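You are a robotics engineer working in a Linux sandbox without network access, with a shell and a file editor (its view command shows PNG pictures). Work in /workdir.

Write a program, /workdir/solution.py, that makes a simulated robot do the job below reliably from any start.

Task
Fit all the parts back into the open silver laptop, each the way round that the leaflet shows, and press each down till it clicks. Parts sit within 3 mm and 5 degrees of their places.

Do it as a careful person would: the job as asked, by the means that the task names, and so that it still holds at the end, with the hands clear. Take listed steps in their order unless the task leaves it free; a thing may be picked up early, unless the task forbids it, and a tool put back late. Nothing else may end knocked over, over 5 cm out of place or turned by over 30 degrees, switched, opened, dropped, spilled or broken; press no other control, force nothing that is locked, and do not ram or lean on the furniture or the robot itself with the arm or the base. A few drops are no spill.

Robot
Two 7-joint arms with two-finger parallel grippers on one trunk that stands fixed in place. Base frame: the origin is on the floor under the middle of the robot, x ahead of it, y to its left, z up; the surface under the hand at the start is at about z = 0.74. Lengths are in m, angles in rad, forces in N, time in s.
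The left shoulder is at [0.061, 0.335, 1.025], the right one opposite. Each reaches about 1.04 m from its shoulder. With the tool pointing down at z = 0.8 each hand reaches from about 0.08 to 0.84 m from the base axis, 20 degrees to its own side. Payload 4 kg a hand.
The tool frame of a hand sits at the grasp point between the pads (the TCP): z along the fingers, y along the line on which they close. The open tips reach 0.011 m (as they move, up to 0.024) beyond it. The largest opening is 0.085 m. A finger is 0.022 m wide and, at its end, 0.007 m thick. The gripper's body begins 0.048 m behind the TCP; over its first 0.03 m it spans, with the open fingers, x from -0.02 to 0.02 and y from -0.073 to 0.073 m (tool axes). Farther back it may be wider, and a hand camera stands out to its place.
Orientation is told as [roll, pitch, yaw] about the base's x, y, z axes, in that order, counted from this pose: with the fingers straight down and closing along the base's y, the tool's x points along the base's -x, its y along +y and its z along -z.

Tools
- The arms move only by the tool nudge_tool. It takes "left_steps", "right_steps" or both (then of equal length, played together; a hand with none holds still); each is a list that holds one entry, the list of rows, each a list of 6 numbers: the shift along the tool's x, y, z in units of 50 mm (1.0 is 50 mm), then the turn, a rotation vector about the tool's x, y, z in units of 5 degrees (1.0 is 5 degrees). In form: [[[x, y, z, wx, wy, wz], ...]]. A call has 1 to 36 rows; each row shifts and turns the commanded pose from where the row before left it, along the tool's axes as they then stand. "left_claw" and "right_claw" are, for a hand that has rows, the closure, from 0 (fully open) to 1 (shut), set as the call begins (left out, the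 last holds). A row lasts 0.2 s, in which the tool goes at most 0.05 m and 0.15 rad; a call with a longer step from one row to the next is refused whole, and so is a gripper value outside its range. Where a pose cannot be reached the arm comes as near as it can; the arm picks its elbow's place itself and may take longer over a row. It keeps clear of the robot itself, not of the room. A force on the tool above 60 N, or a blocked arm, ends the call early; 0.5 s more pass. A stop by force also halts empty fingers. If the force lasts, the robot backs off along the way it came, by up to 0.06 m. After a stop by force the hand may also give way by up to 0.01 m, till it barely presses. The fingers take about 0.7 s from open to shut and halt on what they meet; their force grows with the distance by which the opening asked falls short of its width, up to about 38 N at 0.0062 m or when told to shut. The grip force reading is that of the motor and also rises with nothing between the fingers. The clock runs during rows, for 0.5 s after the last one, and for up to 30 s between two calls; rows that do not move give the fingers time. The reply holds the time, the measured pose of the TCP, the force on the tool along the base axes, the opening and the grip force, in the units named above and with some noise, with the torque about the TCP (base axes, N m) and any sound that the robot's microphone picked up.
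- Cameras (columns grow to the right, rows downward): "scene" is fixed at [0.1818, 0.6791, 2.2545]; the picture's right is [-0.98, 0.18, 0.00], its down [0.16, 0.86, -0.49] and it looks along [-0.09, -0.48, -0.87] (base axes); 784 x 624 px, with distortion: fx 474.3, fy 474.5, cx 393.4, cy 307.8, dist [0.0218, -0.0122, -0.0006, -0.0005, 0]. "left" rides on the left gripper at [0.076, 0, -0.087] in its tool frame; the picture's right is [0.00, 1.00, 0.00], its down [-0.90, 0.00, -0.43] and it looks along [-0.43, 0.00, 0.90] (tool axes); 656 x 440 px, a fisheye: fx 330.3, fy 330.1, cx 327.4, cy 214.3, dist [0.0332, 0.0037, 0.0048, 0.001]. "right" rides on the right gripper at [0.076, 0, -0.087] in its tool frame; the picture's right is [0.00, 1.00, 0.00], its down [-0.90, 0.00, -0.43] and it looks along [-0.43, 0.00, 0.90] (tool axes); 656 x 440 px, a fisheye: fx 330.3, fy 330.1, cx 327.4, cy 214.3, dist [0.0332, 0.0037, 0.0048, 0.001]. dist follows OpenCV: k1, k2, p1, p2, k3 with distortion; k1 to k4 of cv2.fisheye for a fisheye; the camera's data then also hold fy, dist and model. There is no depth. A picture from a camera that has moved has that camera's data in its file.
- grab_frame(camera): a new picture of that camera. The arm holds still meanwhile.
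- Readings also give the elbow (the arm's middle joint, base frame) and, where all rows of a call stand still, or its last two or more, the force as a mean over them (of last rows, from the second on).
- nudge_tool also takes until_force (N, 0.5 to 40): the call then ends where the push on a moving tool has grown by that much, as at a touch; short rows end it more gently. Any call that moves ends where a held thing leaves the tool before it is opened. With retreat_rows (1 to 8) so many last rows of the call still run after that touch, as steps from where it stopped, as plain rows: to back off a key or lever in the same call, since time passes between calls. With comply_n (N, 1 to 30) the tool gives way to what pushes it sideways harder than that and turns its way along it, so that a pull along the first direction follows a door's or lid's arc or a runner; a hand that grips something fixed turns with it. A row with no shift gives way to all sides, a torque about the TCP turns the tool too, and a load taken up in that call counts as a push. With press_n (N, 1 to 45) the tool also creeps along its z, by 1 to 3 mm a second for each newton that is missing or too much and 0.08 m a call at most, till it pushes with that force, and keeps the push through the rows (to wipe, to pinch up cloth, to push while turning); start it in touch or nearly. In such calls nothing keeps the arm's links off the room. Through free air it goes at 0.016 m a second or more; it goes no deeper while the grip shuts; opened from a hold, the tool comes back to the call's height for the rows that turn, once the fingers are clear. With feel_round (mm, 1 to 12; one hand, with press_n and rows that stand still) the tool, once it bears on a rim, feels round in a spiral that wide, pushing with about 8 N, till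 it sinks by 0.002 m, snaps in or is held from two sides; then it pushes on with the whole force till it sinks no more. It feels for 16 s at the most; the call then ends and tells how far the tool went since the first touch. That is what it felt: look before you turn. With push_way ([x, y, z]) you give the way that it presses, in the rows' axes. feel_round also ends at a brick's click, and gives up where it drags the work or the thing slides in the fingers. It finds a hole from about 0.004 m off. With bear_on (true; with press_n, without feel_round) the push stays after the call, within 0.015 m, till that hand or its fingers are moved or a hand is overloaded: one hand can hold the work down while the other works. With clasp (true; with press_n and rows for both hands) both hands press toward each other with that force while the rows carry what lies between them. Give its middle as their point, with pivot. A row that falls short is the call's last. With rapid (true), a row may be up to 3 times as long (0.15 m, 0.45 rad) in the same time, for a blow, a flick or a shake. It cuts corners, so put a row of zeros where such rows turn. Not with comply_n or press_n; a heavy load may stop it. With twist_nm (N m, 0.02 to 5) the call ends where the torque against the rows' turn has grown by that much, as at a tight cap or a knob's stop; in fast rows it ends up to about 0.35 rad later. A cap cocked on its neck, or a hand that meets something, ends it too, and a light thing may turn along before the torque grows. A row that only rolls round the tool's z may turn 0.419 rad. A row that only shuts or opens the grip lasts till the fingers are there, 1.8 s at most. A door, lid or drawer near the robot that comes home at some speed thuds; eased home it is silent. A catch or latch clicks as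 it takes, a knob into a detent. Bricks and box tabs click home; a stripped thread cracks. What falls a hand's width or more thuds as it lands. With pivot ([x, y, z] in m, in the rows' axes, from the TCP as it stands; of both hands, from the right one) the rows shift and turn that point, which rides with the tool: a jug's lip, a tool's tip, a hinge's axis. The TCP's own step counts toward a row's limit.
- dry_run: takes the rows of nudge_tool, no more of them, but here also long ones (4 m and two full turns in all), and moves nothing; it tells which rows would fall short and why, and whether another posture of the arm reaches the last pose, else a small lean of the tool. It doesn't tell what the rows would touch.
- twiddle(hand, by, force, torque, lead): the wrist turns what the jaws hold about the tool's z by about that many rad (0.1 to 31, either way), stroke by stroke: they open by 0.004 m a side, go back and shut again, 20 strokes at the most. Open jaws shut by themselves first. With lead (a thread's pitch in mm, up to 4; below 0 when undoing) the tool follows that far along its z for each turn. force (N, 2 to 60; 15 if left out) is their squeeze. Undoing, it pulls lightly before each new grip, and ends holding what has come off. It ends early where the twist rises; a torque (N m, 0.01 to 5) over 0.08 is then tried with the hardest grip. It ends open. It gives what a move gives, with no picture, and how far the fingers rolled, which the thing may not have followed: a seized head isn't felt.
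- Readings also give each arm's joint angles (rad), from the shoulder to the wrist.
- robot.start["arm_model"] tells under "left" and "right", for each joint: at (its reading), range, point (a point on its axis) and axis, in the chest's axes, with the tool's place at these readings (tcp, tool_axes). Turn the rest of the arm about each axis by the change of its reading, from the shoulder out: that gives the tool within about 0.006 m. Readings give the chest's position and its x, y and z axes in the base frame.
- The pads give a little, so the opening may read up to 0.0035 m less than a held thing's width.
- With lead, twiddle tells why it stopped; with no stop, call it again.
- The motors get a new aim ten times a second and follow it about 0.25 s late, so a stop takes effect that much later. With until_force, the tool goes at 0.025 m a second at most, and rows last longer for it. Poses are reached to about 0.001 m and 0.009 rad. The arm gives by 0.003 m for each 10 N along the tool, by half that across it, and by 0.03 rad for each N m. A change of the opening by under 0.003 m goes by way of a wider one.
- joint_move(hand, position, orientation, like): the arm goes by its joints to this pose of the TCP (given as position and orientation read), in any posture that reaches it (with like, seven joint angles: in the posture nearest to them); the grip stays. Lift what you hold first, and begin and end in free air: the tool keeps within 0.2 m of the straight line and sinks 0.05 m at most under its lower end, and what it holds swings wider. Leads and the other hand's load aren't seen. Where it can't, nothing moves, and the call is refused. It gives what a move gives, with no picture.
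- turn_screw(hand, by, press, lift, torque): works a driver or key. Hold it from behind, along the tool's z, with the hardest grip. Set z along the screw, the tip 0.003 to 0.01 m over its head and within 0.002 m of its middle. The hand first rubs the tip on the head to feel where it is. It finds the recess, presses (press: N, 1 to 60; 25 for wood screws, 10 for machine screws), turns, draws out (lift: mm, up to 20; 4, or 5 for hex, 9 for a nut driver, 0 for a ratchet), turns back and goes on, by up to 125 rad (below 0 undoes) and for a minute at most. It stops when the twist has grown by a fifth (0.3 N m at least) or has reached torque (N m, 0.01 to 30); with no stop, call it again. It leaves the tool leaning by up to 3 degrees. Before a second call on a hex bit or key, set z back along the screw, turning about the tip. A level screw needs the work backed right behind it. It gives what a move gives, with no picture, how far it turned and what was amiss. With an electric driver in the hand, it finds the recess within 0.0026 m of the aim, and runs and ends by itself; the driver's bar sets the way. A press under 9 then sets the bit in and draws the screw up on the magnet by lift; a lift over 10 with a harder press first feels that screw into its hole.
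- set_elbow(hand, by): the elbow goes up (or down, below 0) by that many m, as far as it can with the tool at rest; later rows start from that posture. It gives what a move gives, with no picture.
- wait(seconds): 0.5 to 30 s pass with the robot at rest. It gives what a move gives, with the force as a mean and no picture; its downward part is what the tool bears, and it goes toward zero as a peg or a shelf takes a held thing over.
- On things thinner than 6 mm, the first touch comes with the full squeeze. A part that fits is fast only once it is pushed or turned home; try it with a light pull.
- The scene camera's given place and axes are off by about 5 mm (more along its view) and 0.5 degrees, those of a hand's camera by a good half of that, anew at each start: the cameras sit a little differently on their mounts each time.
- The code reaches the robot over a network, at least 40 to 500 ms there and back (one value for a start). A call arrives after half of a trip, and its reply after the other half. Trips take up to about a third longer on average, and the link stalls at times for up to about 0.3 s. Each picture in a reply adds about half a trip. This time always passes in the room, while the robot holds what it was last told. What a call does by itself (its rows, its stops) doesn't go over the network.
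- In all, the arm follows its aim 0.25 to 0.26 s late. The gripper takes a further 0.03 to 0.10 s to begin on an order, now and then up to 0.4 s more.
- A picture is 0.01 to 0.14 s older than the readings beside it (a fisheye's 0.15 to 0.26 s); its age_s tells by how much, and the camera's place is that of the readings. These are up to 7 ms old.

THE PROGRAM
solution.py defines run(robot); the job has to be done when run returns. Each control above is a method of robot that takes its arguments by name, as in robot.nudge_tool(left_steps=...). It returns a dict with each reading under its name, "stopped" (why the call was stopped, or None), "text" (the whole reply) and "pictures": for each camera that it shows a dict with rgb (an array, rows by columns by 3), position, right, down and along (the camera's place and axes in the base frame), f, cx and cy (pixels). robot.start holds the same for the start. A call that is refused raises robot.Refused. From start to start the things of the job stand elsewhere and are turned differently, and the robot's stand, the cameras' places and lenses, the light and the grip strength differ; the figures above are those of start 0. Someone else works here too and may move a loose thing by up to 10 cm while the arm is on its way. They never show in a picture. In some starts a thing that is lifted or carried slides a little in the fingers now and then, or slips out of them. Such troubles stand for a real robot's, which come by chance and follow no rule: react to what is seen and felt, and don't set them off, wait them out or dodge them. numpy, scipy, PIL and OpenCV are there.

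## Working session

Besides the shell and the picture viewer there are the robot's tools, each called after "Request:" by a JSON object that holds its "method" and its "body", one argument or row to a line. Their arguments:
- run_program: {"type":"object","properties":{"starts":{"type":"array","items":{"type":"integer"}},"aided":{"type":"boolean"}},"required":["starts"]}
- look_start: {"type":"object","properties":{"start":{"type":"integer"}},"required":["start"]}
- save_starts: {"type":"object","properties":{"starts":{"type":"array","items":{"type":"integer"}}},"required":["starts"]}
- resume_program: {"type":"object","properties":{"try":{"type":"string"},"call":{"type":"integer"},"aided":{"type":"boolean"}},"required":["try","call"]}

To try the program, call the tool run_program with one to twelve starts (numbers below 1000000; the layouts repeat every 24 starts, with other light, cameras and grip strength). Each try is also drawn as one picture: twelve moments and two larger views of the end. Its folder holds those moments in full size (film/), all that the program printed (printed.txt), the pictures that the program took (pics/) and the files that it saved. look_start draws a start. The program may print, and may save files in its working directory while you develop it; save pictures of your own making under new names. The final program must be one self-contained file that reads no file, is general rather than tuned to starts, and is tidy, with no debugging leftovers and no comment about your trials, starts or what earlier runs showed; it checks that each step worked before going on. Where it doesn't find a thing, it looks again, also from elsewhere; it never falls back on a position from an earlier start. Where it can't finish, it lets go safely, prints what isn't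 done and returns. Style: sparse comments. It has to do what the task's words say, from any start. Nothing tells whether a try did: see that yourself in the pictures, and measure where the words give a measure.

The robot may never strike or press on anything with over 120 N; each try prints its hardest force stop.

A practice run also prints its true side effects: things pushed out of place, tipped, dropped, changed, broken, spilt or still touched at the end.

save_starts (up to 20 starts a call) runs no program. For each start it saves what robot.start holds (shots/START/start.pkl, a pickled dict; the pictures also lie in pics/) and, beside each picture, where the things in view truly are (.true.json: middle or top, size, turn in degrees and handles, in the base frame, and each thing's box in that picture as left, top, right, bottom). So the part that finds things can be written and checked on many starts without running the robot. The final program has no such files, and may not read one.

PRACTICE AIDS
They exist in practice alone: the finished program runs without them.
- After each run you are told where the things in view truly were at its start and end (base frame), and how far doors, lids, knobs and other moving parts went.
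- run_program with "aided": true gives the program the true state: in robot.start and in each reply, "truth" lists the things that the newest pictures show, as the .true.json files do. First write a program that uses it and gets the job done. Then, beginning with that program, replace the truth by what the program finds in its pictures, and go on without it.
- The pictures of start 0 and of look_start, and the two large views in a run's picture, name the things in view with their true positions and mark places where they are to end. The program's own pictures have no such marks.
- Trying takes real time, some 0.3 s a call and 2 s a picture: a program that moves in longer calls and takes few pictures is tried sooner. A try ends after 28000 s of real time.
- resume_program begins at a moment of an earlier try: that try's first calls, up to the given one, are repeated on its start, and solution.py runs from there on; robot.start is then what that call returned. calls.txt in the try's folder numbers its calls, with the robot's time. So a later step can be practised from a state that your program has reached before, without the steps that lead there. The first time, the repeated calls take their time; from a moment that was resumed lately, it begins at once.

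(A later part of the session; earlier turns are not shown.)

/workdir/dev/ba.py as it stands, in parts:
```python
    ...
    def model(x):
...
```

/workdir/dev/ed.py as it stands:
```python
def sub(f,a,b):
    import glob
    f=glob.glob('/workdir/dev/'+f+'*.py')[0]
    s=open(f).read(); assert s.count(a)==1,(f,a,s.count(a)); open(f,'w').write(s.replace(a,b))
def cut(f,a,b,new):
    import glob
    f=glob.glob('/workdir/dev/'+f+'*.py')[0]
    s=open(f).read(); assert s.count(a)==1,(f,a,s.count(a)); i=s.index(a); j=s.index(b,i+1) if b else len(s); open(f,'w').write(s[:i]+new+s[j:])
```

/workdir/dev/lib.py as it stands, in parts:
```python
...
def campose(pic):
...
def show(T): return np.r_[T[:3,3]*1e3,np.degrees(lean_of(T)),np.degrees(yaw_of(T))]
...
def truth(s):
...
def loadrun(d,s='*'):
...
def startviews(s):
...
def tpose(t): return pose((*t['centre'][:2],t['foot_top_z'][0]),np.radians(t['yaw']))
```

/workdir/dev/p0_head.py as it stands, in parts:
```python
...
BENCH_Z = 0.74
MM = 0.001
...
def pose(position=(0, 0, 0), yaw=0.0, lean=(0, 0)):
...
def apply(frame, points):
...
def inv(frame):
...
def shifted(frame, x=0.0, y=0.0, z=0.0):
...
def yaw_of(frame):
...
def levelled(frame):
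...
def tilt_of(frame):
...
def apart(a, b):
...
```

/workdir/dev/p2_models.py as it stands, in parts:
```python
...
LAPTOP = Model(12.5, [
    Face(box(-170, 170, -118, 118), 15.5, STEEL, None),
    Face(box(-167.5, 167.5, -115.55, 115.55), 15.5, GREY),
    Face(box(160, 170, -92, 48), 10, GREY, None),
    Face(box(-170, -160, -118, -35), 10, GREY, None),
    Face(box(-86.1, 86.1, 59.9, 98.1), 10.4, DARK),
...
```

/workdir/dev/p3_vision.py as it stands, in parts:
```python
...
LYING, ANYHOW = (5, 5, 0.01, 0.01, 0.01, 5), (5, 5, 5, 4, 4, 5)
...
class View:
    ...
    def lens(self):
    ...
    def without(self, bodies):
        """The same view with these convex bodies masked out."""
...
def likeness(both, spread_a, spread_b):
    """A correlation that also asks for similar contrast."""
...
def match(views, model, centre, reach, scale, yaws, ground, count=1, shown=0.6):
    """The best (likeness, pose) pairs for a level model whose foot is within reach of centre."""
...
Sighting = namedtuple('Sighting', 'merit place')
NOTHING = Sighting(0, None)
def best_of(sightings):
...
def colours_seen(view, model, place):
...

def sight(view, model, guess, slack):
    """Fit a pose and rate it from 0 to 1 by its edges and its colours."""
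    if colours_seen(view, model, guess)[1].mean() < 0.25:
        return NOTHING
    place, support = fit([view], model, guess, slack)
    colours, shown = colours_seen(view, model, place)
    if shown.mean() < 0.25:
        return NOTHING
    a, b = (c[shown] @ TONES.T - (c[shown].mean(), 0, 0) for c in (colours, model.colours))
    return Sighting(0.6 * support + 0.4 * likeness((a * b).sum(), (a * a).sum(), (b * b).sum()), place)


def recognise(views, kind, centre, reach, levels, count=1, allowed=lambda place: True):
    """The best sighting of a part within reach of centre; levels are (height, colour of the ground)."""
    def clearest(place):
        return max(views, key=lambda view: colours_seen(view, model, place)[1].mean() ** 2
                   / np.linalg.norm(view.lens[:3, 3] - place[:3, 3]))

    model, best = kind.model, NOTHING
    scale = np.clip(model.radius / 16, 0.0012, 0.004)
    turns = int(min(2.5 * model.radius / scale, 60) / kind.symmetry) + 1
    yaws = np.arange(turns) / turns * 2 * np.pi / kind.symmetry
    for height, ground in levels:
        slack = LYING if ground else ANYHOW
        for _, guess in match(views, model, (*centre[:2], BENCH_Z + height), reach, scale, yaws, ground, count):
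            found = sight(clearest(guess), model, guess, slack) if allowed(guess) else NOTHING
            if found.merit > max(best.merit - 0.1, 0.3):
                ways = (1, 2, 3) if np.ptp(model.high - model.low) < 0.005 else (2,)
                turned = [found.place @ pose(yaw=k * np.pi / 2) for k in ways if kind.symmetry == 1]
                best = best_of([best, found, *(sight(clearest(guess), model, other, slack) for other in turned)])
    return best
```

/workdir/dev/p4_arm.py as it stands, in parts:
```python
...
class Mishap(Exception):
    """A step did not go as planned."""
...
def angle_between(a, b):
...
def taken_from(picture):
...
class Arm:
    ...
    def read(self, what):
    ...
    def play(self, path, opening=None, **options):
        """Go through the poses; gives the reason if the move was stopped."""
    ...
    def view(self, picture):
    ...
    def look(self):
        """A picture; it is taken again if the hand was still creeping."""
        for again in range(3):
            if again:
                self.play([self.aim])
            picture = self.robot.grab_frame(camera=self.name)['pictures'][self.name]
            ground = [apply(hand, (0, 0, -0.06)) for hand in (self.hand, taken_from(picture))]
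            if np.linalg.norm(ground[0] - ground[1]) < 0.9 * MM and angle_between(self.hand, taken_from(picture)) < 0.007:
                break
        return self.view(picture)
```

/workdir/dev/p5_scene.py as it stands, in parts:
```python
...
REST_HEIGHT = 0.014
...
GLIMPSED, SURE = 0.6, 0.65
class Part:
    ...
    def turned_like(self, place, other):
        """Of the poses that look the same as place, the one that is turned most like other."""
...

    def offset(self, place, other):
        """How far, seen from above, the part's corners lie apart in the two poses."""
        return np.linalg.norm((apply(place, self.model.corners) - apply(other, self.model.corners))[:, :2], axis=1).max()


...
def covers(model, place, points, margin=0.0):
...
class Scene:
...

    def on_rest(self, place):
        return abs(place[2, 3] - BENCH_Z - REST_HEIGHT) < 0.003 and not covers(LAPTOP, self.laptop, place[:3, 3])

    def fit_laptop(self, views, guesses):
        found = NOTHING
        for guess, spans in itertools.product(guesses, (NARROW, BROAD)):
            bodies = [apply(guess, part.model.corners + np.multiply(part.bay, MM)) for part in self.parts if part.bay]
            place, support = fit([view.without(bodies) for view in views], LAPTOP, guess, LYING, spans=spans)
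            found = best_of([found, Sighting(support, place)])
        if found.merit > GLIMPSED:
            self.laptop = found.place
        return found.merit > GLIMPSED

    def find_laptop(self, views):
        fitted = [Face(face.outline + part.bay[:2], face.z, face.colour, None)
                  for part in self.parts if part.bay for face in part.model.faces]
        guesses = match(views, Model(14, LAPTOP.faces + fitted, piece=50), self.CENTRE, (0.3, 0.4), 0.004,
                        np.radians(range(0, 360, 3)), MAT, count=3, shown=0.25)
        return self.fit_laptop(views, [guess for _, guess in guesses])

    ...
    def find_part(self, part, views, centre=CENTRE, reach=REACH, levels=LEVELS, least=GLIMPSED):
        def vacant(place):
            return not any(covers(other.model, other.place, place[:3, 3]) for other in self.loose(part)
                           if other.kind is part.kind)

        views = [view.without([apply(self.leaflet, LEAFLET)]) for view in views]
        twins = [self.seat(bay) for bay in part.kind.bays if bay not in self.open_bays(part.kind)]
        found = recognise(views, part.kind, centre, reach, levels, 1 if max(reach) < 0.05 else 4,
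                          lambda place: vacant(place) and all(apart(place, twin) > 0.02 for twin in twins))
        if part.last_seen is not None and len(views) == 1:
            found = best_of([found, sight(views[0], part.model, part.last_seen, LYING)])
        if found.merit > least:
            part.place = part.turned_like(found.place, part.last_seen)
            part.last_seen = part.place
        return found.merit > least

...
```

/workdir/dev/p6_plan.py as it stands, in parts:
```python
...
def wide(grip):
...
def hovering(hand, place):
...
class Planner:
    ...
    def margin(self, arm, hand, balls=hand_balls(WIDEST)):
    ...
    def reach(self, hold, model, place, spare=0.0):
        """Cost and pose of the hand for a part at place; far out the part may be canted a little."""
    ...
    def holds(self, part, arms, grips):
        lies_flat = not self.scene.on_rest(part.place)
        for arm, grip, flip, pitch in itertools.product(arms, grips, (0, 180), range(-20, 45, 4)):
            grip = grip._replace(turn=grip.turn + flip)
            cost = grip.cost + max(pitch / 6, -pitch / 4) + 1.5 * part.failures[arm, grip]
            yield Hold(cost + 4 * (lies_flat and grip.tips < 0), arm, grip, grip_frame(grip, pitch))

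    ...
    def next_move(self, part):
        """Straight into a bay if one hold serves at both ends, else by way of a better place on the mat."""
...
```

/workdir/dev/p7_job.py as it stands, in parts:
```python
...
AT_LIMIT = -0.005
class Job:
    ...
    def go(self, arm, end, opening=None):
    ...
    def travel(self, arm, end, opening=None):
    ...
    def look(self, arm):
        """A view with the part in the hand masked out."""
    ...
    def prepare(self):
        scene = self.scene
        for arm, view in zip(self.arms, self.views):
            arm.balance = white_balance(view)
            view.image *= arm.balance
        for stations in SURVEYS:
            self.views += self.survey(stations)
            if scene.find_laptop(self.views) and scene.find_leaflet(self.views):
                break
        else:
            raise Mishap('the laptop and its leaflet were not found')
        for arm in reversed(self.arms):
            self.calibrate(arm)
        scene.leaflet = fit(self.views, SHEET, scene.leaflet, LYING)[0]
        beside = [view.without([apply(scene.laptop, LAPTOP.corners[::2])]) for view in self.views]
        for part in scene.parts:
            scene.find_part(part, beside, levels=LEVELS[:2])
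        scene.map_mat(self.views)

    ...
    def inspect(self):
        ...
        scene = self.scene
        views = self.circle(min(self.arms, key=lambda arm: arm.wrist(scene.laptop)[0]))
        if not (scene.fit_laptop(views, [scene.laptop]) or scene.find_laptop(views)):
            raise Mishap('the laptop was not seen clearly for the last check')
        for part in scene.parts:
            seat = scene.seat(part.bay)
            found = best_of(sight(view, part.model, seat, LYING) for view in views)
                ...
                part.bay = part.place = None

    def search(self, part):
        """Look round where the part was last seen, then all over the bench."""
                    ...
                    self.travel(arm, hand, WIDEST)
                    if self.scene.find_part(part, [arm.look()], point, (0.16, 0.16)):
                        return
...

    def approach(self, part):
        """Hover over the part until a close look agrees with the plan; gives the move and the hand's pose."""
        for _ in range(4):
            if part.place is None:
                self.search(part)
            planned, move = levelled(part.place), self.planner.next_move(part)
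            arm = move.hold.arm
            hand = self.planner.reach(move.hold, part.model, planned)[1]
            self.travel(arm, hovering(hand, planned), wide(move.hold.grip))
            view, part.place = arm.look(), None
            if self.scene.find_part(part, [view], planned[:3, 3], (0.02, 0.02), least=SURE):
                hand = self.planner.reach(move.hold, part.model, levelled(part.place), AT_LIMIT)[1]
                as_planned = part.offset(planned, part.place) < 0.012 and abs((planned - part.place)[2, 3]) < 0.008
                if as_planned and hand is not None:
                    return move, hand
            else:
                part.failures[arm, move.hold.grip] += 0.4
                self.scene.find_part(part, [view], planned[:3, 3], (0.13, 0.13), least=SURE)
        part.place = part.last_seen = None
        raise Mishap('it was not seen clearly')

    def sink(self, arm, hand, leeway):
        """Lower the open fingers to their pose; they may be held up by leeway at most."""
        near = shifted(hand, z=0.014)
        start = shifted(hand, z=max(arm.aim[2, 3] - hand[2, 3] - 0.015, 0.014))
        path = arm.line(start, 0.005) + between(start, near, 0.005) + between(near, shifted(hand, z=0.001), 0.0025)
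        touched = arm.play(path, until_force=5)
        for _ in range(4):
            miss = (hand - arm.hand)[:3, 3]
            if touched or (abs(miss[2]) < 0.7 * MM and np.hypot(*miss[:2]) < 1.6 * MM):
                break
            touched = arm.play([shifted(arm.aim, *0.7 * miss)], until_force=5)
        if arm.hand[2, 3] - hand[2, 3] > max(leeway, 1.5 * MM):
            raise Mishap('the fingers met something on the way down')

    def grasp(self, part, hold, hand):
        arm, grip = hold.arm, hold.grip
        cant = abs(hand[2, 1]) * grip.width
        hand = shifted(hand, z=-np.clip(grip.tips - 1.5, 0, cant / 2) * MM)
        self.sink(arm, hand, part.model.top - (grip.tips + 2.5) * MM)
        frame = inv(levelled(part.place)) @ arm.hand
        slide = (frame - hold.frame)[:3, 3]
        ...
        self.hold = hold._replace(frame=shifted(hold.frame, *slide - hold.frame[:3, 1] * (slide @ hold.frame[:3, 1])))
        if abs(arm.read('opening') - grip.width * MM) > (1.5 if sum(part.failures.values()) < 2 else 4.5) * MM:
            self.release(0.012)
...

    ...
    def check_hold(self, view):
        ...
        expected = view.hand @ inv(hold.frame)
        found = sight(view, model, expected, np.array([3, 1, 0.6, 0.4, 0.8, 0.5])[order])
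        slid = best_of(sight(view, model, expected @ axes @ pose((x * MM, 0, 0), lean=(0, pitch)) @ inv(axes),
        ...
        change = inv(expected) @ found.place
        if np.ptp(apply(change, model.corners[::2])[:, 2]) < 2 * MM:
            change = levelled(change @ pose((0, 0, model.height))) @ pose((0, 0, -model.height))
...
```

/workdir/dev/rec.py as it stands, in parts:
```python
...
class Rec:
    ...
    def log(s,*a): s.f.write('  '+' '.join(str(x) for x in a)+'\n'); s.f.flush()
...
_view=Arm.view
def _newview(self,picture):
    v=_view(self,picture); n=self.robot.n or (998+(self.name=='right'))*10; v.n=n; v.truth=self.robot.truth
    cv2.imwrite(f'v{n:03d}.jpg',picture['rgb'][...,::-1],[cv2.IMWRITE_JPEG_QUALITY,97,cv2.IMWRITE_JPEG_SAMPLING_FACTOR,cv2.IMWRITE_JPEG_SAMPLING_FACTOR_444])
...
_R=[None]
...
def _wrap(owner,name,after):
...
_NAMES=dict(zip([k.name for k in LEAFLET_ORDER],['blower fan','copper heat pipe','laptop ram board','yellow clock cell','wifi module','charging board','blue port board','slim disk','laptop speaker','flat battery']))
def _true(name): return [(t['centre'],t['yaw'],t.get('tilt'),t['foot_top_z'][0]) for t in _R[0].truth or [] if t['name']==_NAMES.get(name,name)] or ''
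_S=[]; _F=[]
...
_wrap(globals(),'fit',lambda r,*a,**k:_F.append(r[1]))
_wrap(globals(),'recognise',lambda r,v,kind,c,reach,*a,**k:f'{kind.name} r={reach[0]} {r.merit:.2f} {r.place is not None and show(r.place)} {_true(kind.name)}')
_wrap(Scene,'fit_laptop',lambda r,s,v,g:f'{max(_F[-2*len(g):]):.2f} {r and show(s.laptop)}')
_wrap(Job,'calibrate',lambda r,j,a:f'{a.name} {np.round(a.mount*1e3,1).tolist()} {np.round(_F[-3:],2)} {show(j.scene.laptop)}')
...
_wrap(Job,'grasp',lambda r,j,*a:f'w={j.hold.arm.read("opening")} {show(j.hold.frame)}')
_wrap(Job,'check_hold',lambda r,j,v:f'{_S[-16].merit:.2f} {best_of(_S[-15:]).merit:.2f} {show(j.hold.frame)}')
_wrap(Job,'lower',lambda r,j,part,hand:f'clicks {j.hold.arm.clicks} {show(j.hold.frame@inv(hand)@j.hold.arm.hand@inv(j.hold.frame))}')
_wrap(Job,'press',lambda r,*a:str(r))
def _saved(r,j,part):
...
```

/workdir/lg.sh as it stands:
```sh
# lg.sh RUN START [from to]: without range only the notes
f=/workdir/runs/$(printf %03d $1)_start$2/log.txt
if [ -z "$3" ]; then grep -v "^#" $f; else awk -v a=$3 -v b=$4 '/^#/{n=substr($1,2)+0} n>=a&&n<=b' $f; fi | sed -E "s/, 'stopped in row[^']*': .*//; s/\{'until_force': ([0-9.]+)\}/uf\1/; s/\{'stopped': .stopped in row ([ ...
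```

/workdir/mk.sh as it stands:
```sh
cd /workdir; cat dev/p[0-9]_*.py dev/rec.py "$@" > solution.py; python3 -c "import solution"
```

View /workdir/pics/a.png

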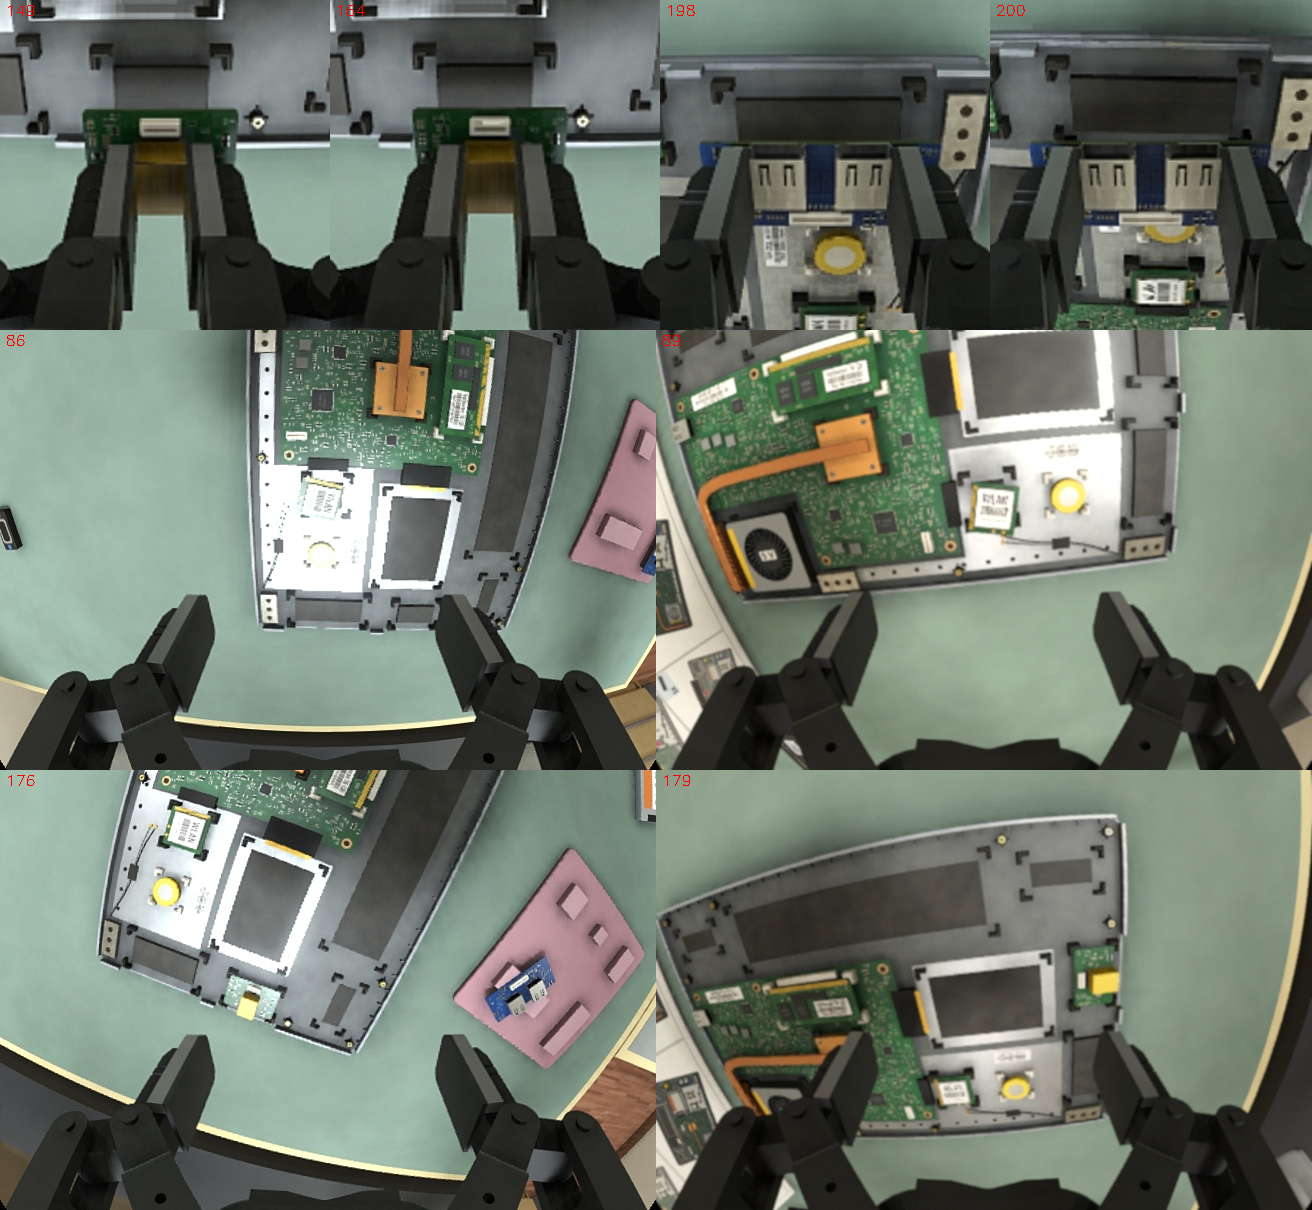

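```bash
cd /workdir && cat > dev/e1.py <<'E'
from ed import *
sub('p3','''    def clearest(place):
        return max(views, key=lambda view: colours_seen(view, model, place)[1].mean() ** 2
                   / np.linalg.norm(view.lens[:3, 3] - place[:3, 3]))

''','')
sub('p3','''def sight(view''','''def clearest(views, model, place):
    return max(views, key=lambda view: colours_seen(view, model, place)[1].mean() ** 2
               / np.linalg.norm(view.lens[:3, 3] - place[:3, 3]))


def sight(view''')
sub('p3','''            found = sight(clearest(guess), model, guess, slack) if allowed(guess) else NOTHING
''','''            view = clearest(views, model, guess)
            found = sight(view, model, guess, slack) if allowed(guess) else NOTHING
''')
sub('p3','sight(clearest(guess), model, other, slack)','sight(view, model, other, slack)')
sub('p3','''    return Sighting(0.6 * support + 0.4 * likeness((a * b).sum(), (a * a).sum(), (b * b).sum()), place)
''','''    alike = likeness((a * b).sum(), (a * a).sum(), (b * b).sum())
    return Sighting(0.6 * support + 0.4 * alike - 0.02 * (slack is ANYHOW), place)
''')
sub('p5','''            place, support = fit([view.without(bodies) for view in views], LAPTOP, guess, LYING, spans=spans)
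''','''            place, support = fit([clearest(views, LAPTOP, guess).without(bodies)], LAPTOP, guess, LYING, spans=spans)
''')
sub('p5','''            part.place = part.turned_like(found.place, part.last_seen)
            part.last_seen = part.place
''','''            part.seen_at(found.place)
''')
sub('p5','''    def offset(self, place''','''    def seen_at(self, place):
        place = place if tilt_of(place) > 0.04 else levelled(place)
        self.place = self.last_seen = self.turned_like(place, self.last_seen)

    def offset(self, place''')
sub('p5','''        return abs(place[2, 3] - BENCH_Z - REST_HEIGHT) < 0.003 and not covers(LAPTOP, self.laptop, place[:3, 3])
''','''        return (abs(place[2, 3] - BENCH_Z - height) < 0.0025 and tilt_of(place) < 0.01
                and not covers(LAPTOP, self.laptop, place[:3, 3]))
''')
sub('p5','def on_rest(self, place):','def lies_at(self, height, place):')
sub('p6','lies_flat = not self.scene.on_rest(part.place)','raised = self.scene.lies_at(REST_HEIGHT, part.place)')
sub('p6','4 * (lies_flat and grip.tips < 0)','4 * (grip.tips < 0 and not raised)')
sub('p7','point, (0.16, 0.16))','point, (0.28, 0.28))')
cut('p7','    def approach(self, part):','    def sink(','''    def approach(self, part):
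        """Hover over the part until a close look agrees with the plan; gives the move and the hand's pose."""
        for _ in range(4):
            if part.place is None:
                self.search(part)
            planned, move = part.place, self.planner.next_move(part)
            arm = move.hold.arm
            hand = self.planner.reach(move.hold, part.model, planned)[1]
            self.travel(arm, hovering(hand, planned), wide(move.hold.grip))
            view, part.place = arm.look(), None
            if not self.scene.find_part(part, [view], planned[:3, 3], (0.02, 0.02), least=SURE):
                part.failures[arm, move.hold.grip] += 0.4
                self.scene.find_part(part, [view], planned[:3, 3], (0.13, 0.13), least=SURE)
            elif part.offset(planned, part.place) < 0.012 and abs((planned - part.place)[2, 3]) < 0.008:
                if not any(self.scene.lies_at(height, part.place) for height in (0, REST_HEIGHT)):
                    self.triangulate(part, arm, view)
                hand = self.planner.reach(move.hold, part.model, part.place, AT_LIMIT)[1]
                if hand is not None:
                    return move, hand
        part.place = part.last_seen = None
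        raise Mishap('it was not seen clearly')

    def triangulate(self, part, arm, view):
        """Find the height and tilt of a part that lies on other things, with a view from each side."""
        views, home = [view], arm.aim
        for side in (0.06, -0.06):
            hand = shifted(home, *side * home[:2, 1])
            if self.planner.margin(arm, hand) > 0:
                self.go(arm, hand)
                views.append(arm.look())
        self.go(arm, home)
        place, support = fit(views, part.model, part.place, ANYHOW)
        if support > GLIMPSED:
            part.seen_at(place)

''')
sub('p7','self.sink(arm, hand, part.model.top - (grip.tips + 2.5) * MM)','self.sink(arm, hand, part.model.top - (grip.tips + 2.5 - doubt) * MM)')
sub('p7','''        cant = abs(hand[2, 1]) * grip.width
''','''        doubt = 0 if sum(part.failures.values()) < 2 else 3
        cant = abs(hand[:3, 1] @ part.place[:3, 2]) * grip.width
''')
sub('p7','(1.5 if sum(part.failures.values()) < 2 else 4.5) * MM','(1.5 + doubt) * MM')
sub('p7','inv(levelled(part.place)) @ arm.hand','inv(part.place) @ arm.hand')
cut('p7','        found = sight(view, model, expected, np.array([3,','        if np.ptp(apply(change','''        place, support = fit([view], model, expected, np.array([3, 1, 0.6, 0.4, 0.8, 0.5])[order])
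        if support < 0.8:
            for x, pitch in itertools.product((0, 5, -5, 10, -10), (0, 0.12, -0.12)):
                guess = expected @ axes @ pose((x * MM, 0, 0), lean=(0, pitch)) @ inv(axes)
                slid, seen = fit([view], model, guess, np.array([5, 2, 3, 2, 6, 1.5])[order])
                if seen > support + 0.07:
                    place, support = slid, seen
        if support < 0.5:
            raise Mishap('it sits askew in the fingers')
        change = inv(expected) @ place
''')
sub('rec',"f'{_S[-16].merit:.2f} {best_of(_S[-15:]).merit:.2f} {show(j.hold.frame)}')","f'{_F[0]:.2f} {max(_F):.2f} {show(j.hold.frame)} -> {show(v.hand@inv(j.hold.frame))} {_true(j.part.kind.name,v.hand)}')")
sub('rec',"v=_view(self,picture);","v=_view(self,picture); _F.clear();")
cut('rec',"def _true(name)","_S=[]","""def _true(name,near=None):
    L=[t for t in _R[0].truth or [] if t['name']==_NAMES.get(name,name)]
    if near is not None: L=sorted(L,key=lambda t:np.linalg.norm(t['centre']-near[:3,3]))[:1]
    return ' '.join('T(%.0f %.0f %.0f %g t%s)'%(t['centre'][0]*1e3,t['centre'][1]*1e3,t['foot_top_z'][0]*1e3,t['yaw'],t.get('tilt')) for t in L)
""")
sub('rec',"{_true(kind.name)}","{_true(kind.name,r.place)}")
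sub('rec',"_wrap(Job,'press'","_wrap(Job,'triangulate',lambda r,j,p,*a:f'{_F[-1]:.2f} {show(p.place)}')\n_wrap(Job,'press'")
E
cd dev && python3 e1.py; cd ..; sh mk.sh; cat > dev/t6.py <<'E'
exec(open('/workdir/dev/lib.py').read())
_f=fit
def fit(*a,**k):
    r=_f(*a,**k); print('%.2f'%r[1],end=' '); return r
for s in (0,6,19):
    V=loadrun(11,s)
    for v in V.values(): v.mount=np.zeros(6)
    sv=[v for n,v in V.items() if n>9000 or n<12]; sc=Scene(); print(sc.find_laptop(sv),show(sc.laptop))
for s in range(24):
    sc=Scene(); r=sc.find_laptop(startviews(s)); print(s,r and round(apart(sc.laptop,tpose([t for t in truth(s) if t['name']=='silver laptop'][0]))*1e3))
E
python3 dev/t6.py
```

```text
0.56 0.57 0.27 0.56 0.31 0.42 Traceback (most recent call last):
  File "/workdir/dev/t6.py", line 8, in <module>
    sv=[v for n,v in V.items() if n>9000 or n<12]; sc=Scene(); print(sc.find_laptop(sv),show(sc.laptop))
                                                                                        ~~~~^^^^^^^^^^^
  File "<string>", line 11, in show
TypeError: 'NoneType' object is not subscriptable
```

```bash
cd /workdir && cat > dev/e1.py <<'E'
from ed import *
sub('p5','def fit_laptop(self, views, guesses):','def fit_laptop(self, views, guesses, slack=LYING):')
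sub('p5','LAPTOP, guess, LYING, spans=spans)','LAPTOP, guess, slack, spans=spans)')
sub('p5','            self.laptop = found.place\n','            self.laptop = pose((*found.place[:2, 3], BENCH_Z), yaw_of(found.place))\n')
sub('p5','[guess for _, guess in guesses])','[guess for _, guess in guesses], ANYHOW)')
sub('p7','''        for part in scene.parts:
            seat = scene.seat(part.bay)
''','''        scene.fit_laptop(views, [scene.laptop])
        for part in scene.parts:
            seat = scene.seat(part.bay)
''')
E
cd dev && python3 e1.py; cd ..; sh mk.sh; python3 dev/t6.py
```

```text
0.92 0.92 0.23 0.92 0.35 0.39 True [709.96 -47.73 740.     0.     0.   -90.  ]
0.93 0.93 0.26 0.43 0.28 0.24 True [637.79   3.53 740.     0.     0.   -87.69]
0.93 0.93 0.22 0.34 0.19 0.15 True [549.43 -69.64 740.     0.     0.   177.28]
0.92 0.92 0.34 0.40 0.34 0.92 0 4
0.91 0.91 0.21 0.21 0.20 0.12 1 1
0.97 0.97 0.28 0.28 0.22 0.23 2 4
0.92 0.92 0.25 0.38 0.25 0.39 3 5
0.92 0.92 0.27 0.55 0.27 0.34 4 2
0.96 0.96 0.38 0.91 0.22 0.95 5 1
0.92 0.92 0.29 0.92 0.22 0.46 6 3
0.94 0.94 0.30 0.27 0.18 0.17 7 2
0.92 0.92 0.32 0.92 0.35 0.43 8 2
0.92 0.92 0.19 0.91 0.36 0.96 9 4
0.96 0.96 0.29 0.30 0.21 0.35 10 1
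0.94 0.94 0.30 0.54 0.34 0.94 11 3
0.95 0.95 0.23 0.23 0.23 0.32 12 3
0.92 0.92 0.23 0.38 0.25 0.92 13 3
0.94 0.94 0.41 0.94 0.27 0.51 14 3
0.93 0.93 0.26 0.34 0.24 0.28 15 5
0.96 0.96 0.00 0.00 0.21 0.37 16 5
0.95 0.95 0.21 0.20 0.16 0.36 17 2
0.94 0.94 0.22 0.41 0.25 0.30 18 4
0.93 0.93 0.18 0.16 0.21 0.34 19 3
0.94 0.94 0.27 0.36 0.28 0.94 20 1
0.91 0.91 0.29 0.39 0.31 0.91 21 7
0.90 0.90 0.34 0.90 0.39 0.36 22 7
0.97 0.97 0.23 0.22 0.20 0.27 23 4
```

Request:
{"method": "run_program", "body": {
  "starts": [0,6,22,21],
  "aided": true
}}

```text
start 0: the program crashed; ended at 18 s after 12 calls; force stops 0; side effects: none; picture: runs/012_start0/film.png
truly, at the start (base frame, m): silver laptop middle [0.71, -0.048, 0.75], turned -90.0 degrees; blower fan middle [0.895, 0.237, 0.745], turned 98.0 degrees; copper heat pipe middle [0.712, 0.215, 0.744], turned 16.0 degrees; laptop ram board middle [0.678, -0.3, 0.756], turned -92.0 degrees; wifi module middle [0.765, -0.285, 0.756], turned -92.0 degrees; yellow clock cell middle [0.764, -0.332, 0.757], turned -92.0 degrees; slim disk middle [0.523, -0.309, 0.744], turned -62.0 degrees; blue port board middle [0.678, -0.38, 0.758], turned -92.0 degrees; charging board middle [0.762, -0.382, 0.76], turned -92.0 degrees; flat battery middle [0.731, 0.337, 0.745], turned -1.0 degrees; laptop speaker middle [0.521, 0.056, 0.745], turned 164.0 degrees; laptop speaker middle [0.447, -0.002, 0.745], turned -51.0 degrees; pink parts rest middle [0.715, -0.333, 0.747], turned -92.0 degrees
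truly, at the end (base frame, m): silver laptop middle [0.71, -0.048, 0.75], turned -90.0 degrees; blower fan middle [0.895, 0.237, 0.745], turned 98.0 degrees; copper heat pipe middle [0.712, 0.215, 0.744], turned 16.0 degrees; laptop ram board middle [0.678, -0.3, 0.756], turned -92.0 degrees; wifi module middle [0.765, -0.285, 0.756], turned -92.0 degrees; yellow clock cell middle [0.764, -0.332, 0.757], turned -92.0 degrees; slim disk middle [0.523, -0.309, 0.744], turned -62.0 degrees; blue port board middle [0.678, -0.38, 0.758], turned -92.0 degrees; charging board middle [0.762, -0.382, 0.76], turned -92.0 degrees; flat battery middle [0.731, 0.337, 0.745], turned -1.0 degrees; laptop speaker middle [0.521, 0.056, 0.745], turned 164.0 degrees; laptop speaker middle [0.447, -0.002, 0.745], turned -51.0 degrees; power module middle [0.643, 0.412, 0.766], turned -90.0 degrees; finned heat sink middle [0.643, 0.49, 0.763], turned -90.0 degrees; cooler fan middle [0.623, 0.588, 0.753], turned -90.0 degrees; pink parts rest middle [0.715, -0.333, 0.747], turned -92.0 degrees
Traceback (most recent call last):
  File "solution.py", line 1483, in run
    _R[0]=Rec(robot); _run(_R[0])
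                      ~~~~^^^^^^^
  File "solution.py", line 1401, in run
    job.work()
    ~~~~~~~~^^
  File "solution.py", line 1389, in work
    self.prepare()
    ~~~~~~~~~~~~^^
  File "solution.py", line 1448, in w
    try: r=fn(*a,**k)
           ~~^^^^^^^^
  File "solution.py", line 1061, in prepare
    if scene.find_laptop(self.views) and scene.find_leaflet(self.views):
       ~~~~~~~~~~~~~~~~~^^^^^^^^^^^^
  File "solution.py", line 751, in find_laptop
    return self.fit_laptop(views, [guess for _, guess in guesses], ANYHOW)
           ~~~~~~~~~~~~~~~^^^^^^^^^^^^^^^^^^^^^^^^^^^^^^^^^^^^^^^^^^^^^^^^
  File "solution.py", line 1452, in w
    s=after(r,*a,**k)
TypeError: <lambda>() takes 4 positional arguments but 5 were given

start 6: the program crashed; ended at 16 s after 10 calls; force stops 0; side effects: none; picture: runs/012_start6/film.png
truly, at the start (base frame, m): silver laptop middle [0.635, 0.007, 0.75], turned -88.0 degrees; blower fan middle [0.448, 0.272, 0.745], turned -56.0 degrees; copper heat pipe middle [0.613, 0.319, 0.744], turned -66.0 degrees; laptop ram board middle [0.509, -0.273, 0.756], turned -84.0 degrees; wifi module middle [0.592, -0.245, 0.756], turned -84.0 degrees; yellow clock cell middle [0.598, -0.293, 0.757], turned -84.0 degrees; slim disk middle [0.717, -0.297, 0.744], turned 154.0 degrees; blue port board middle [0.52, -0.352, 0.758], turned -84.0 degrees; charging board middle [0.603, -0.343, 0.76], turned -84.0 degrees; flat battery middle [0.753, 0.315, 0.745], turned -90.0 degrees; laptop speaker middle [0.444, 0.065, 0.745], turned -59.0 degrees; laptop speaker middle [0.894, 0.238, 0.745], turned 170.0 degrees; pink parts rest middle [0.55, -0.3, 0.747], turned -84.0 degrees; black video plug middle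 [0.625, -0.565, 0.745], turned -90.0 degrees
truly, at the end (base frame, m): silver laptop middle [0.635, 0.007, 0.75], turned -88.0 degrees; blower fan middle [0.448, 0.272, 0.745], turned -56.0 degrees; copper heat pipe middle [0.613, 0.319, 0.744], turned -66.0 degrees; laptop ram board middle [0.509, -0.273, 0.756], turned -84.0 degrees; wifi module middle [0.592, -0.245, 0.756], turned -84.0 degrees; yellow clock cell middle [0.598, -0.293, 0.757], turned -84.0 degrees; slim disk middle [0.717, -0.297, 0.744], turned 154.0 degrees; blue port board middle [0.52, -0.352, 0.758], turned -84.0 degrees; charging board middle [0.603, -0.343, 0.76], turned -84.0 degrees; flat battery middle [0.753, 0.315, 0.745], turned -90.0 degrees; laptop speaker middle [0.444, 0.065, 0.745], turned -59.0 degrees; laptop speaker middle [0.894, 0.238, 0.745], turned 170.0 degrees; power module middle [0.543, 0.512, 0.766], turned -90.0 degrees; finned heat sink middle [0.543, 0.59, 0.763], turned -90.0 degrees; pink parts rest middle [0.55, -0.3, 0.747], turned -84.0 degrees; black video plug middle [0.625, -0.565, 0.745], turned -90.0 degrees
Traceback (most recent call last):
  File "solution.py", line 1483, in run
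    _R[0]=Rec(robot); _run(_R[0])
                      ~~~~^^^^^^^
  File "solution.py", line 1401, in run
    job.work()
    ~~~~~~~~^^
  File "solution.py", line 1389, in work
    self.prepare()
    ~~~~~~~~~~~~^^
  File "solution.py", line 1448, in w
    try: r=fn(*a,**k)
           ~~^^^^^^^^
  File "solution.py", line 1061, in prepare
    if scene.find_laptop(self.views) and scene.find_leaflet(self.views):
       ~~~~~~~~~~~~~~~~~^^^^^^^^^^^^
  File "solution.py", line 751, in find_laptop
    return self.fit_laptop(views, [guess for _, guess in guesses], ANYHOW)
           ~~~~~~~~~~~~~~~^^^^^^^^^^^^^^^^^^^^^^^^^^^^^^^^^^^^^^^^^^^^^^^^
  File "solution.py", line 1452, in w
    s=after(r,*a,**k)
TypeError: <lambda>() takes 4 positional arguments but 5 were given

start 22: the program crashed; ended at 24 s after 18 calls; force stops 0; side effects: none; picture: runs/012_start22/film.png
truly, at the start (base frame, m): silver laptop middle [0.636, -0.1, 0.75], turned 0.0 degrees; blower fan middle [0.43, 0.172, 0.745], turned -62.0 degrees; copper heat pipe middle [0.628, 0.206, 0.744], turned -85.0 degrees; laptop ram board middle [0.556, -0.389, 0.756], turned -64.0 degrees; wifi module middle [0.625, -0.336, 0.756], turned -64.0 degrees; yellow clock cell middle [0.646, -0.379, 0.757], turned -64.0 degrees; slim disk middle [0.781, -0.306, 0.744], turned -80.0 degrees; blue port board middle [0.592, -0.461, 0.758], turned -64.0 degrees; charging board middle [0.668, -0.424, 0.76], turned -64.0 degrees; flat battery middle [0.792, 0.257, 0.745], turned -87.0 degrees; laptop speaker middle [0.579, 0.096, 0.745], turned 10.0 degrees; laptop speaker middle [0.621, 0.325, 0.745], turned 80.0 degrees; power module middle [0.593, 0.412, 0.766], turned -90.0 degrees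; pink parts rest middle [0.604, -0.402, 0.747], turned -64.0 degrees; red ram stick middle [0.735, 0.408, 0.763], turned -90.0 degrees; finned heat sink middle [0.593, 0.49, 0.763], turned -90.0 degrees
truly, at the end (base frame, m): silver laptop middle [0.636, -0.1, 0.75], turned 0.0 degrees; blower fan middle [0.43, 0.172, 0.745], turned -62.0 degrees; copper heat pipe middle [0.628, 0.206, 0.744], turned -85.0 degrees; laptop ram board middle [0.556, -0.389, 0.756], turned -64.0 degrees; wifi module middle [0.625, -0.336, 0.756], turned -64.0 degrees; yellow clock cell middle [0.646, -0.379, 0.757], turned -64.0 degrees; slim disk middle [0.781, -0.306, 0.744], turned -80.0 degrees; blue port board middle [0.592, -0.461, 0.758], turned -64.0 degrees; charging board middle [0.668, -0.424, 0.76], turned -64.0 degrees; flat battery middle [0.792, 0.257, 0.745], turned -87.0 degrees; laptop speaker middle [0.579, 0.096, 0.745], turned 10.0 degrees; laptop speaker middle [0.621, 0.325, 0.745], turned 80.0 degrees; power module middle [0.593, 0.412, 0.766], turned -90.0 degrees; finned heat sink middle [0.593, 0.49, 0.763], turned -90.0 degrees; pink parts rest middle [0.604, -0.402, 0.747], turned -64.0 degrees; cooler fan middle [0.573, 0.588, 0.753], turned -90.0 degrees
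Traceback (most recent call last):
  File "solution.py", line 1483, in run
    _R[0]=Rec(robot); _run(_R[0])
                      ~~~~^^^^^^^
  File "solution.py", line 1401, in run
    job.work()
    ~~~~~~~~^^
  File "solution.py", line 1389, in work
    self.prepare()
    ~~~~~~~~~~~~^^
  File "solution.py", line 1448, in w
    try: r=fn(*a,**k)
           ~~^^^^^^^^
  File "solution.py", line 1061, in prepare
    if scene.find_laptop(self.views) and scene.find_leaflet(self.views):
       ~~~~~~~~~~~~~~~~~^^^^^^^^^^^^
  File "solution.py", line 751, in find_laptop
    return self.fit_laptop(views, [guess for _, guess in guesses], ANYHOW)
           ~~~~~~~~~~~~~~~^^^^^^^^^^^^^^^^^^^^^^^^^^^^^^^^^^^^^^^^^^^^^^^^
  File "solution.py", line 1452, in w
    s=after(r,*a,**k)
TypeError: <lambda>() takes 4 positional arguments but 5 were given

start 21: the program crashed; ended at 17 s after 10 calls; force stops 0; side effects: none; picture: runs/012_start21/film.png
truly, at the start (base frame, m): silver laptop middle [0.585, -0.028, 0.75], turned -89.0 degrees; blower fan middle [0.812, 0.262, 0.745], turned -8.0 degrees; copper heat pipe middle [0.627, 0.303, 0.744], turned -103.0 degrees; laptop ram board middle [0.527, -0.303, 0.756], turned -110.0 degrees; wifi module middle [0.614, -0.316, 0.756], turned -110.0 degrees; yellow clock cell middle [0.598, -0.361, 0.757], turned -110.0 degrees; slim disk middle [0.726, -0.406, 0.744], turned 55.0 degrees; blue port board middle [0.502, -0.379, 0.758], turned -110.0 degrees; charging board middle [0.58, -0.408, 0.76], turned -110.0 degrees; flat battery middle [0.447, 0.304, 0.745], turned 1.0 degrees; laptop speaker middle [0.376, -0.037, 0.745], turned 122.0 degrees; laptop speaker middle [0.558, 0.179, 0.745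], turned -160.0 degrees; pink parts rest middle [0.552, -0.347, 0.747], turned -110.0 degrees; black video plug middle [0.625, -0.615, 0.745], turned -90.0 degrees
truly, at the end (base frame, m): silver laptop middle [0.585, -0.028, 0.75], turned -89.0 degrees; blower fan middle [0.812, 0.262, 0.745], turned -8.0 degrees; copper heat pipe middle [0.627, 0.303, 0.744], turned -103.0 degrees; laptop ram board middle [0.527, -0.303, 0.756], turned -110.0 degrees; wifi module middle [0.614, -0.316, 0.756], turned -110.0 degrees; yellow clock cell middle [0.598, -0.361, 0.757], turned -110.0 degrees; slim disk middle [0.726, -0.406, 0.744], turned 55.0 degrees; blue port board middle [0.502, -0.379, 0.758], turned -110.0 degrees; charging board middle [0.58, -0.408, 0.76], turned -110.0 degrees; flat battery middle [0.447, 0.304, 0.745], turned 1.0 degrees; laptop speaker middle [0.376, -0.037, 0.745], turned 122.0 degrees; laptop speaker middle [0.558, 0.179, 0.745], turned -160.0 degrees; power module middle [0.543, 0.462, 0.766], turned -90.0 degrees; finned heat sink middle [0.543, 0.54, 0.763], turned -90.0 degrees; pink parts rest middle [0.552, -0.347, 0.747], turned -110.0 degrees; cooler fan middle [0.523, 0.638, 0.753], turned -90.0 degrees
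Traceback (most recent call last):
  File "solution.py", line 1483, in run
    _R[0]=Rec(robot); _run(_R[0])
                      ~~~~^^^^^^^
  File "solution.py", line 1401, in run
    job.work()
    ~~~~~~~~^^
  File "solution.py", line 1389, in work
    self.prepare()
    ~~~~~~~~~~~~^^
  File "solution.py", line 1448, in w
    try: r=fn(*a,**k)
           ~~^^^^^^^^
  File "solution.py", line 1061, in prepare
    if scene.find_laptop(self.views) and scene.find_leaflet(self.views):
       ~~~~~~~~~~~~~~~~~^^^^^^^^^^^^
  File "solution.py", line 751, in find_laptop
    return self.fit_laptop(views, [guess for _, guess in guesses], ANYHOW)
           ~~~~~~~~~~~~~~~^^^^^^^^^^^^^^^^^^^^^^^^^^^^^^^^^^^^^^^^^^^^^^^^
  File "solution.py", line 1452, in w
    s=after(r,*a,**k)
TypeError: <lambda>() takes 4 positional arguments but 5 were given
```

```bash
cd /workdir; for s in 0 6 22 21; do echo $s; sh lg.sh 12 $s | grep "!!\|inspect" | head -12; done
```

```text
0
6
22
21
```

```bash
cd /workdir && cat > dev/e1.py <<'E'
from ed import *
sub('rec','        s=after(r,*a,**k)\n','        try: s=after(r,*a,**k)\n        except Exception as e: s=repr(e)\n')
sub('rec','lambda r,s,v,g:','lambda r,s,v,g,*a:')
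sub('rec',"v=_view(self,picture); _F.clear();","v=_view(self,picture); _F.clear(); self.robot.f.write(f'#{self.robot.n} creep {show(inv(self.hand)@taken_from(picture))}\\n');")
E
cd dev && python3 e1.py; cd ..; sh mk.sh; sh lg.sh 12 22 0 12 | cut -c1-110; python3 - <<'E'
exec(open('/workdir/dev/lib.py').read())
for f in sorted(glob.glob('runs/012_start22/pics/*left.json'))[:8]:
    j=json.load(open(f)); print(f[-14:],show(campose(j)),j.get('age_s'))
E
```

```text
#1 l n=6 d=[-113.3,115.0,-52.2] {'claw': 0.176} p=[619.6,280.0,1040.8] o=[0.0,0.0,0.311] F=[0.39,0.45,0.25] w=
#2 grab left
#3 l n=1 d=[0.0,0.0,0.0]  p=[619.5,279.8,1041.1] o=[0.0,0.0,0.311] F=[-0.01,-0.34,-0.01] w=0.0704 g=0.1 
#4 grab left
#5 l n=1 d=[0.0,0.0,0.0]  p=[619.5,279.8,1041.0] o=[0.0,0.0,0.311] F=[0.26,-0.1,0.09] w=0.0704 g=0.0 
#6 grab left
#7 l n=8 d=[222.4,92.0,0.3] {'claw': 0.176} p=[380.2,300.6,1039.8] o=[0.0,0.0,0.311] F=[-0.73,-0.39,-0.52] w=0
#8 grab left
#9 l n=1 d=[0.0,0.0,0.0]  p=[380.5,300.5,1039.8] o=[0.0,0.0,0.311] F=[0.15,0.2,-0.1] w=0.0704 g=0.0 
#10 grab left
#11 l n=1 d=[0.0,0.0,0.0]  p=[380.5,300.5,1039.8] o=[0.0,0.0,0.311] F=[-0.02,0.0,-0.35] w=0.0704 g=0.1 
#12 grab left
/000_left.json [522.07 152.66 986.76   0.07  -0.04   0.11] 0.18
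/002_left.json [ 619.78  280.   1039.77    0.09   -0.05   17.81] 0.186
/004_left.json [ 619.68  279.89 1039.77    0.08   -0.05   17.81] 0.184
/007_left.json [ 619.68  279.88 1039.77    0.08   -0.05   17.81] 0.186
/009_left.json [ 381.    300.36 1038.68    0.08   -0.06   17.79] 0.172
/011_left.json [ 381.    300.47 1038.68    0.08   -0.06   17.8 ] 0.174
/014_left.json [ 381.09  300.47 1038.68    0.08   -0.06   17.8 ] 0.189
```

```bash
cd /workdir && python3 - <<'E'
exec(open('/workdir/dev/lib.py').read())
class FR:
    def __init__(s,n): s.start=pickle.load(open(f'/workdir/shots/{n}/start.pkl','rb'))
R=[]
for s in range(24):
    r=FR(s)
    for n in('left','right'):
        a=Arm(r,n,r.start); R.append(show(inv(a.hand)@taken_from(r.start['pictures'][n])))
R=np.array(R); print(R.mean(0),R.std(0),abs(R).max(0)); print(R[44:46])
import re
for d in ('runs/011_start19','runs/012_start22'):
  L=open(d+'/log.txt').read().split('\n'); last={}; G=[]
  for l in L:
    m=re.match(r'#\d+ t=\S+ (\w) .* p=(\[.*?\]) o=(\[.*?\])',l)
    if m:
        T=pose(np.array(eval(m[2]))*MM); T[:3,:3]=Rotation.from_euler('xyz',eval(m[3])).as_matrix(); last[m[1]]=T
    m=re.match(r'#\d+ grab (\w+)',l)
    if m: G.append((m[1],last[m[1][0]]))
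  for c in('left','right'):
    F=sorted(glob.glob(f'{d}/pics/*{c}.json'))[1:]; H=[T for n,T in G if n==c]
    D=np.array([show(inv(T)@campose(json.load(open(f)))) for f,T in zip(F,H)]); print(c,len(F),len(H),np.median(D,0),D.std(0))
E
```

```text
[ 0.   -0.02 -0.02  0.01  0.01 -0.01] [0.28 0.2  0.24 0.06 0.05 0.07] [0.63 0.62 1.04 0.13 0.15 0.18]
[[ 0.37 -0.14 -1.04  0.07 -0.04 -0.  ]
 [ 0.08  0.08  0.06  0.08 -0.    0.05]]
left 22 22 [ 0.05 -0.15  0.06 -0.03  0.   -0.09] [0.24 0.3  0.15 0.07 0.07 0.04]
right 34 34 [-0.04 -0.16 -0.03 -0.   -0.   -0.07] [0.22 0.21 0.18 0.08 0.06 0.04]
left 6 6 [ 0.33 -0.12 -1.12  0.08 -0.06 -0.01] [0.2  0.17 0.1  0.   0.   0.01]
right 2 2 [ 0.05  0.04 -0.17  0.11 -0.02  0.1 ] [0.26 0.05 0.12 0.01 0.01 0.  ]
```

```bash
cd /workdir && cat > dev/e1.py <<'E'
from ed import *
cut('p4','        for again in range(3):','        return self.view(picture)','''        for again in (False, True):
            if again:
                self.play([self.aim])
            picture = self.robot.grab_frame(camera=self.name)['pictures'][self.name]
            creep = pose((0, 0, 0.06)) @ inv(self.hand) @ taken_from(picture) @ pose((0, 0, -0.06))
            if apart(creep, pose()) < MM and angle_between(creep, pose()) < 0.007:
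                break
''')
E
cd dev && python3 e1.py; cd ..; sh mk.sh
```

```text
(no output)
```

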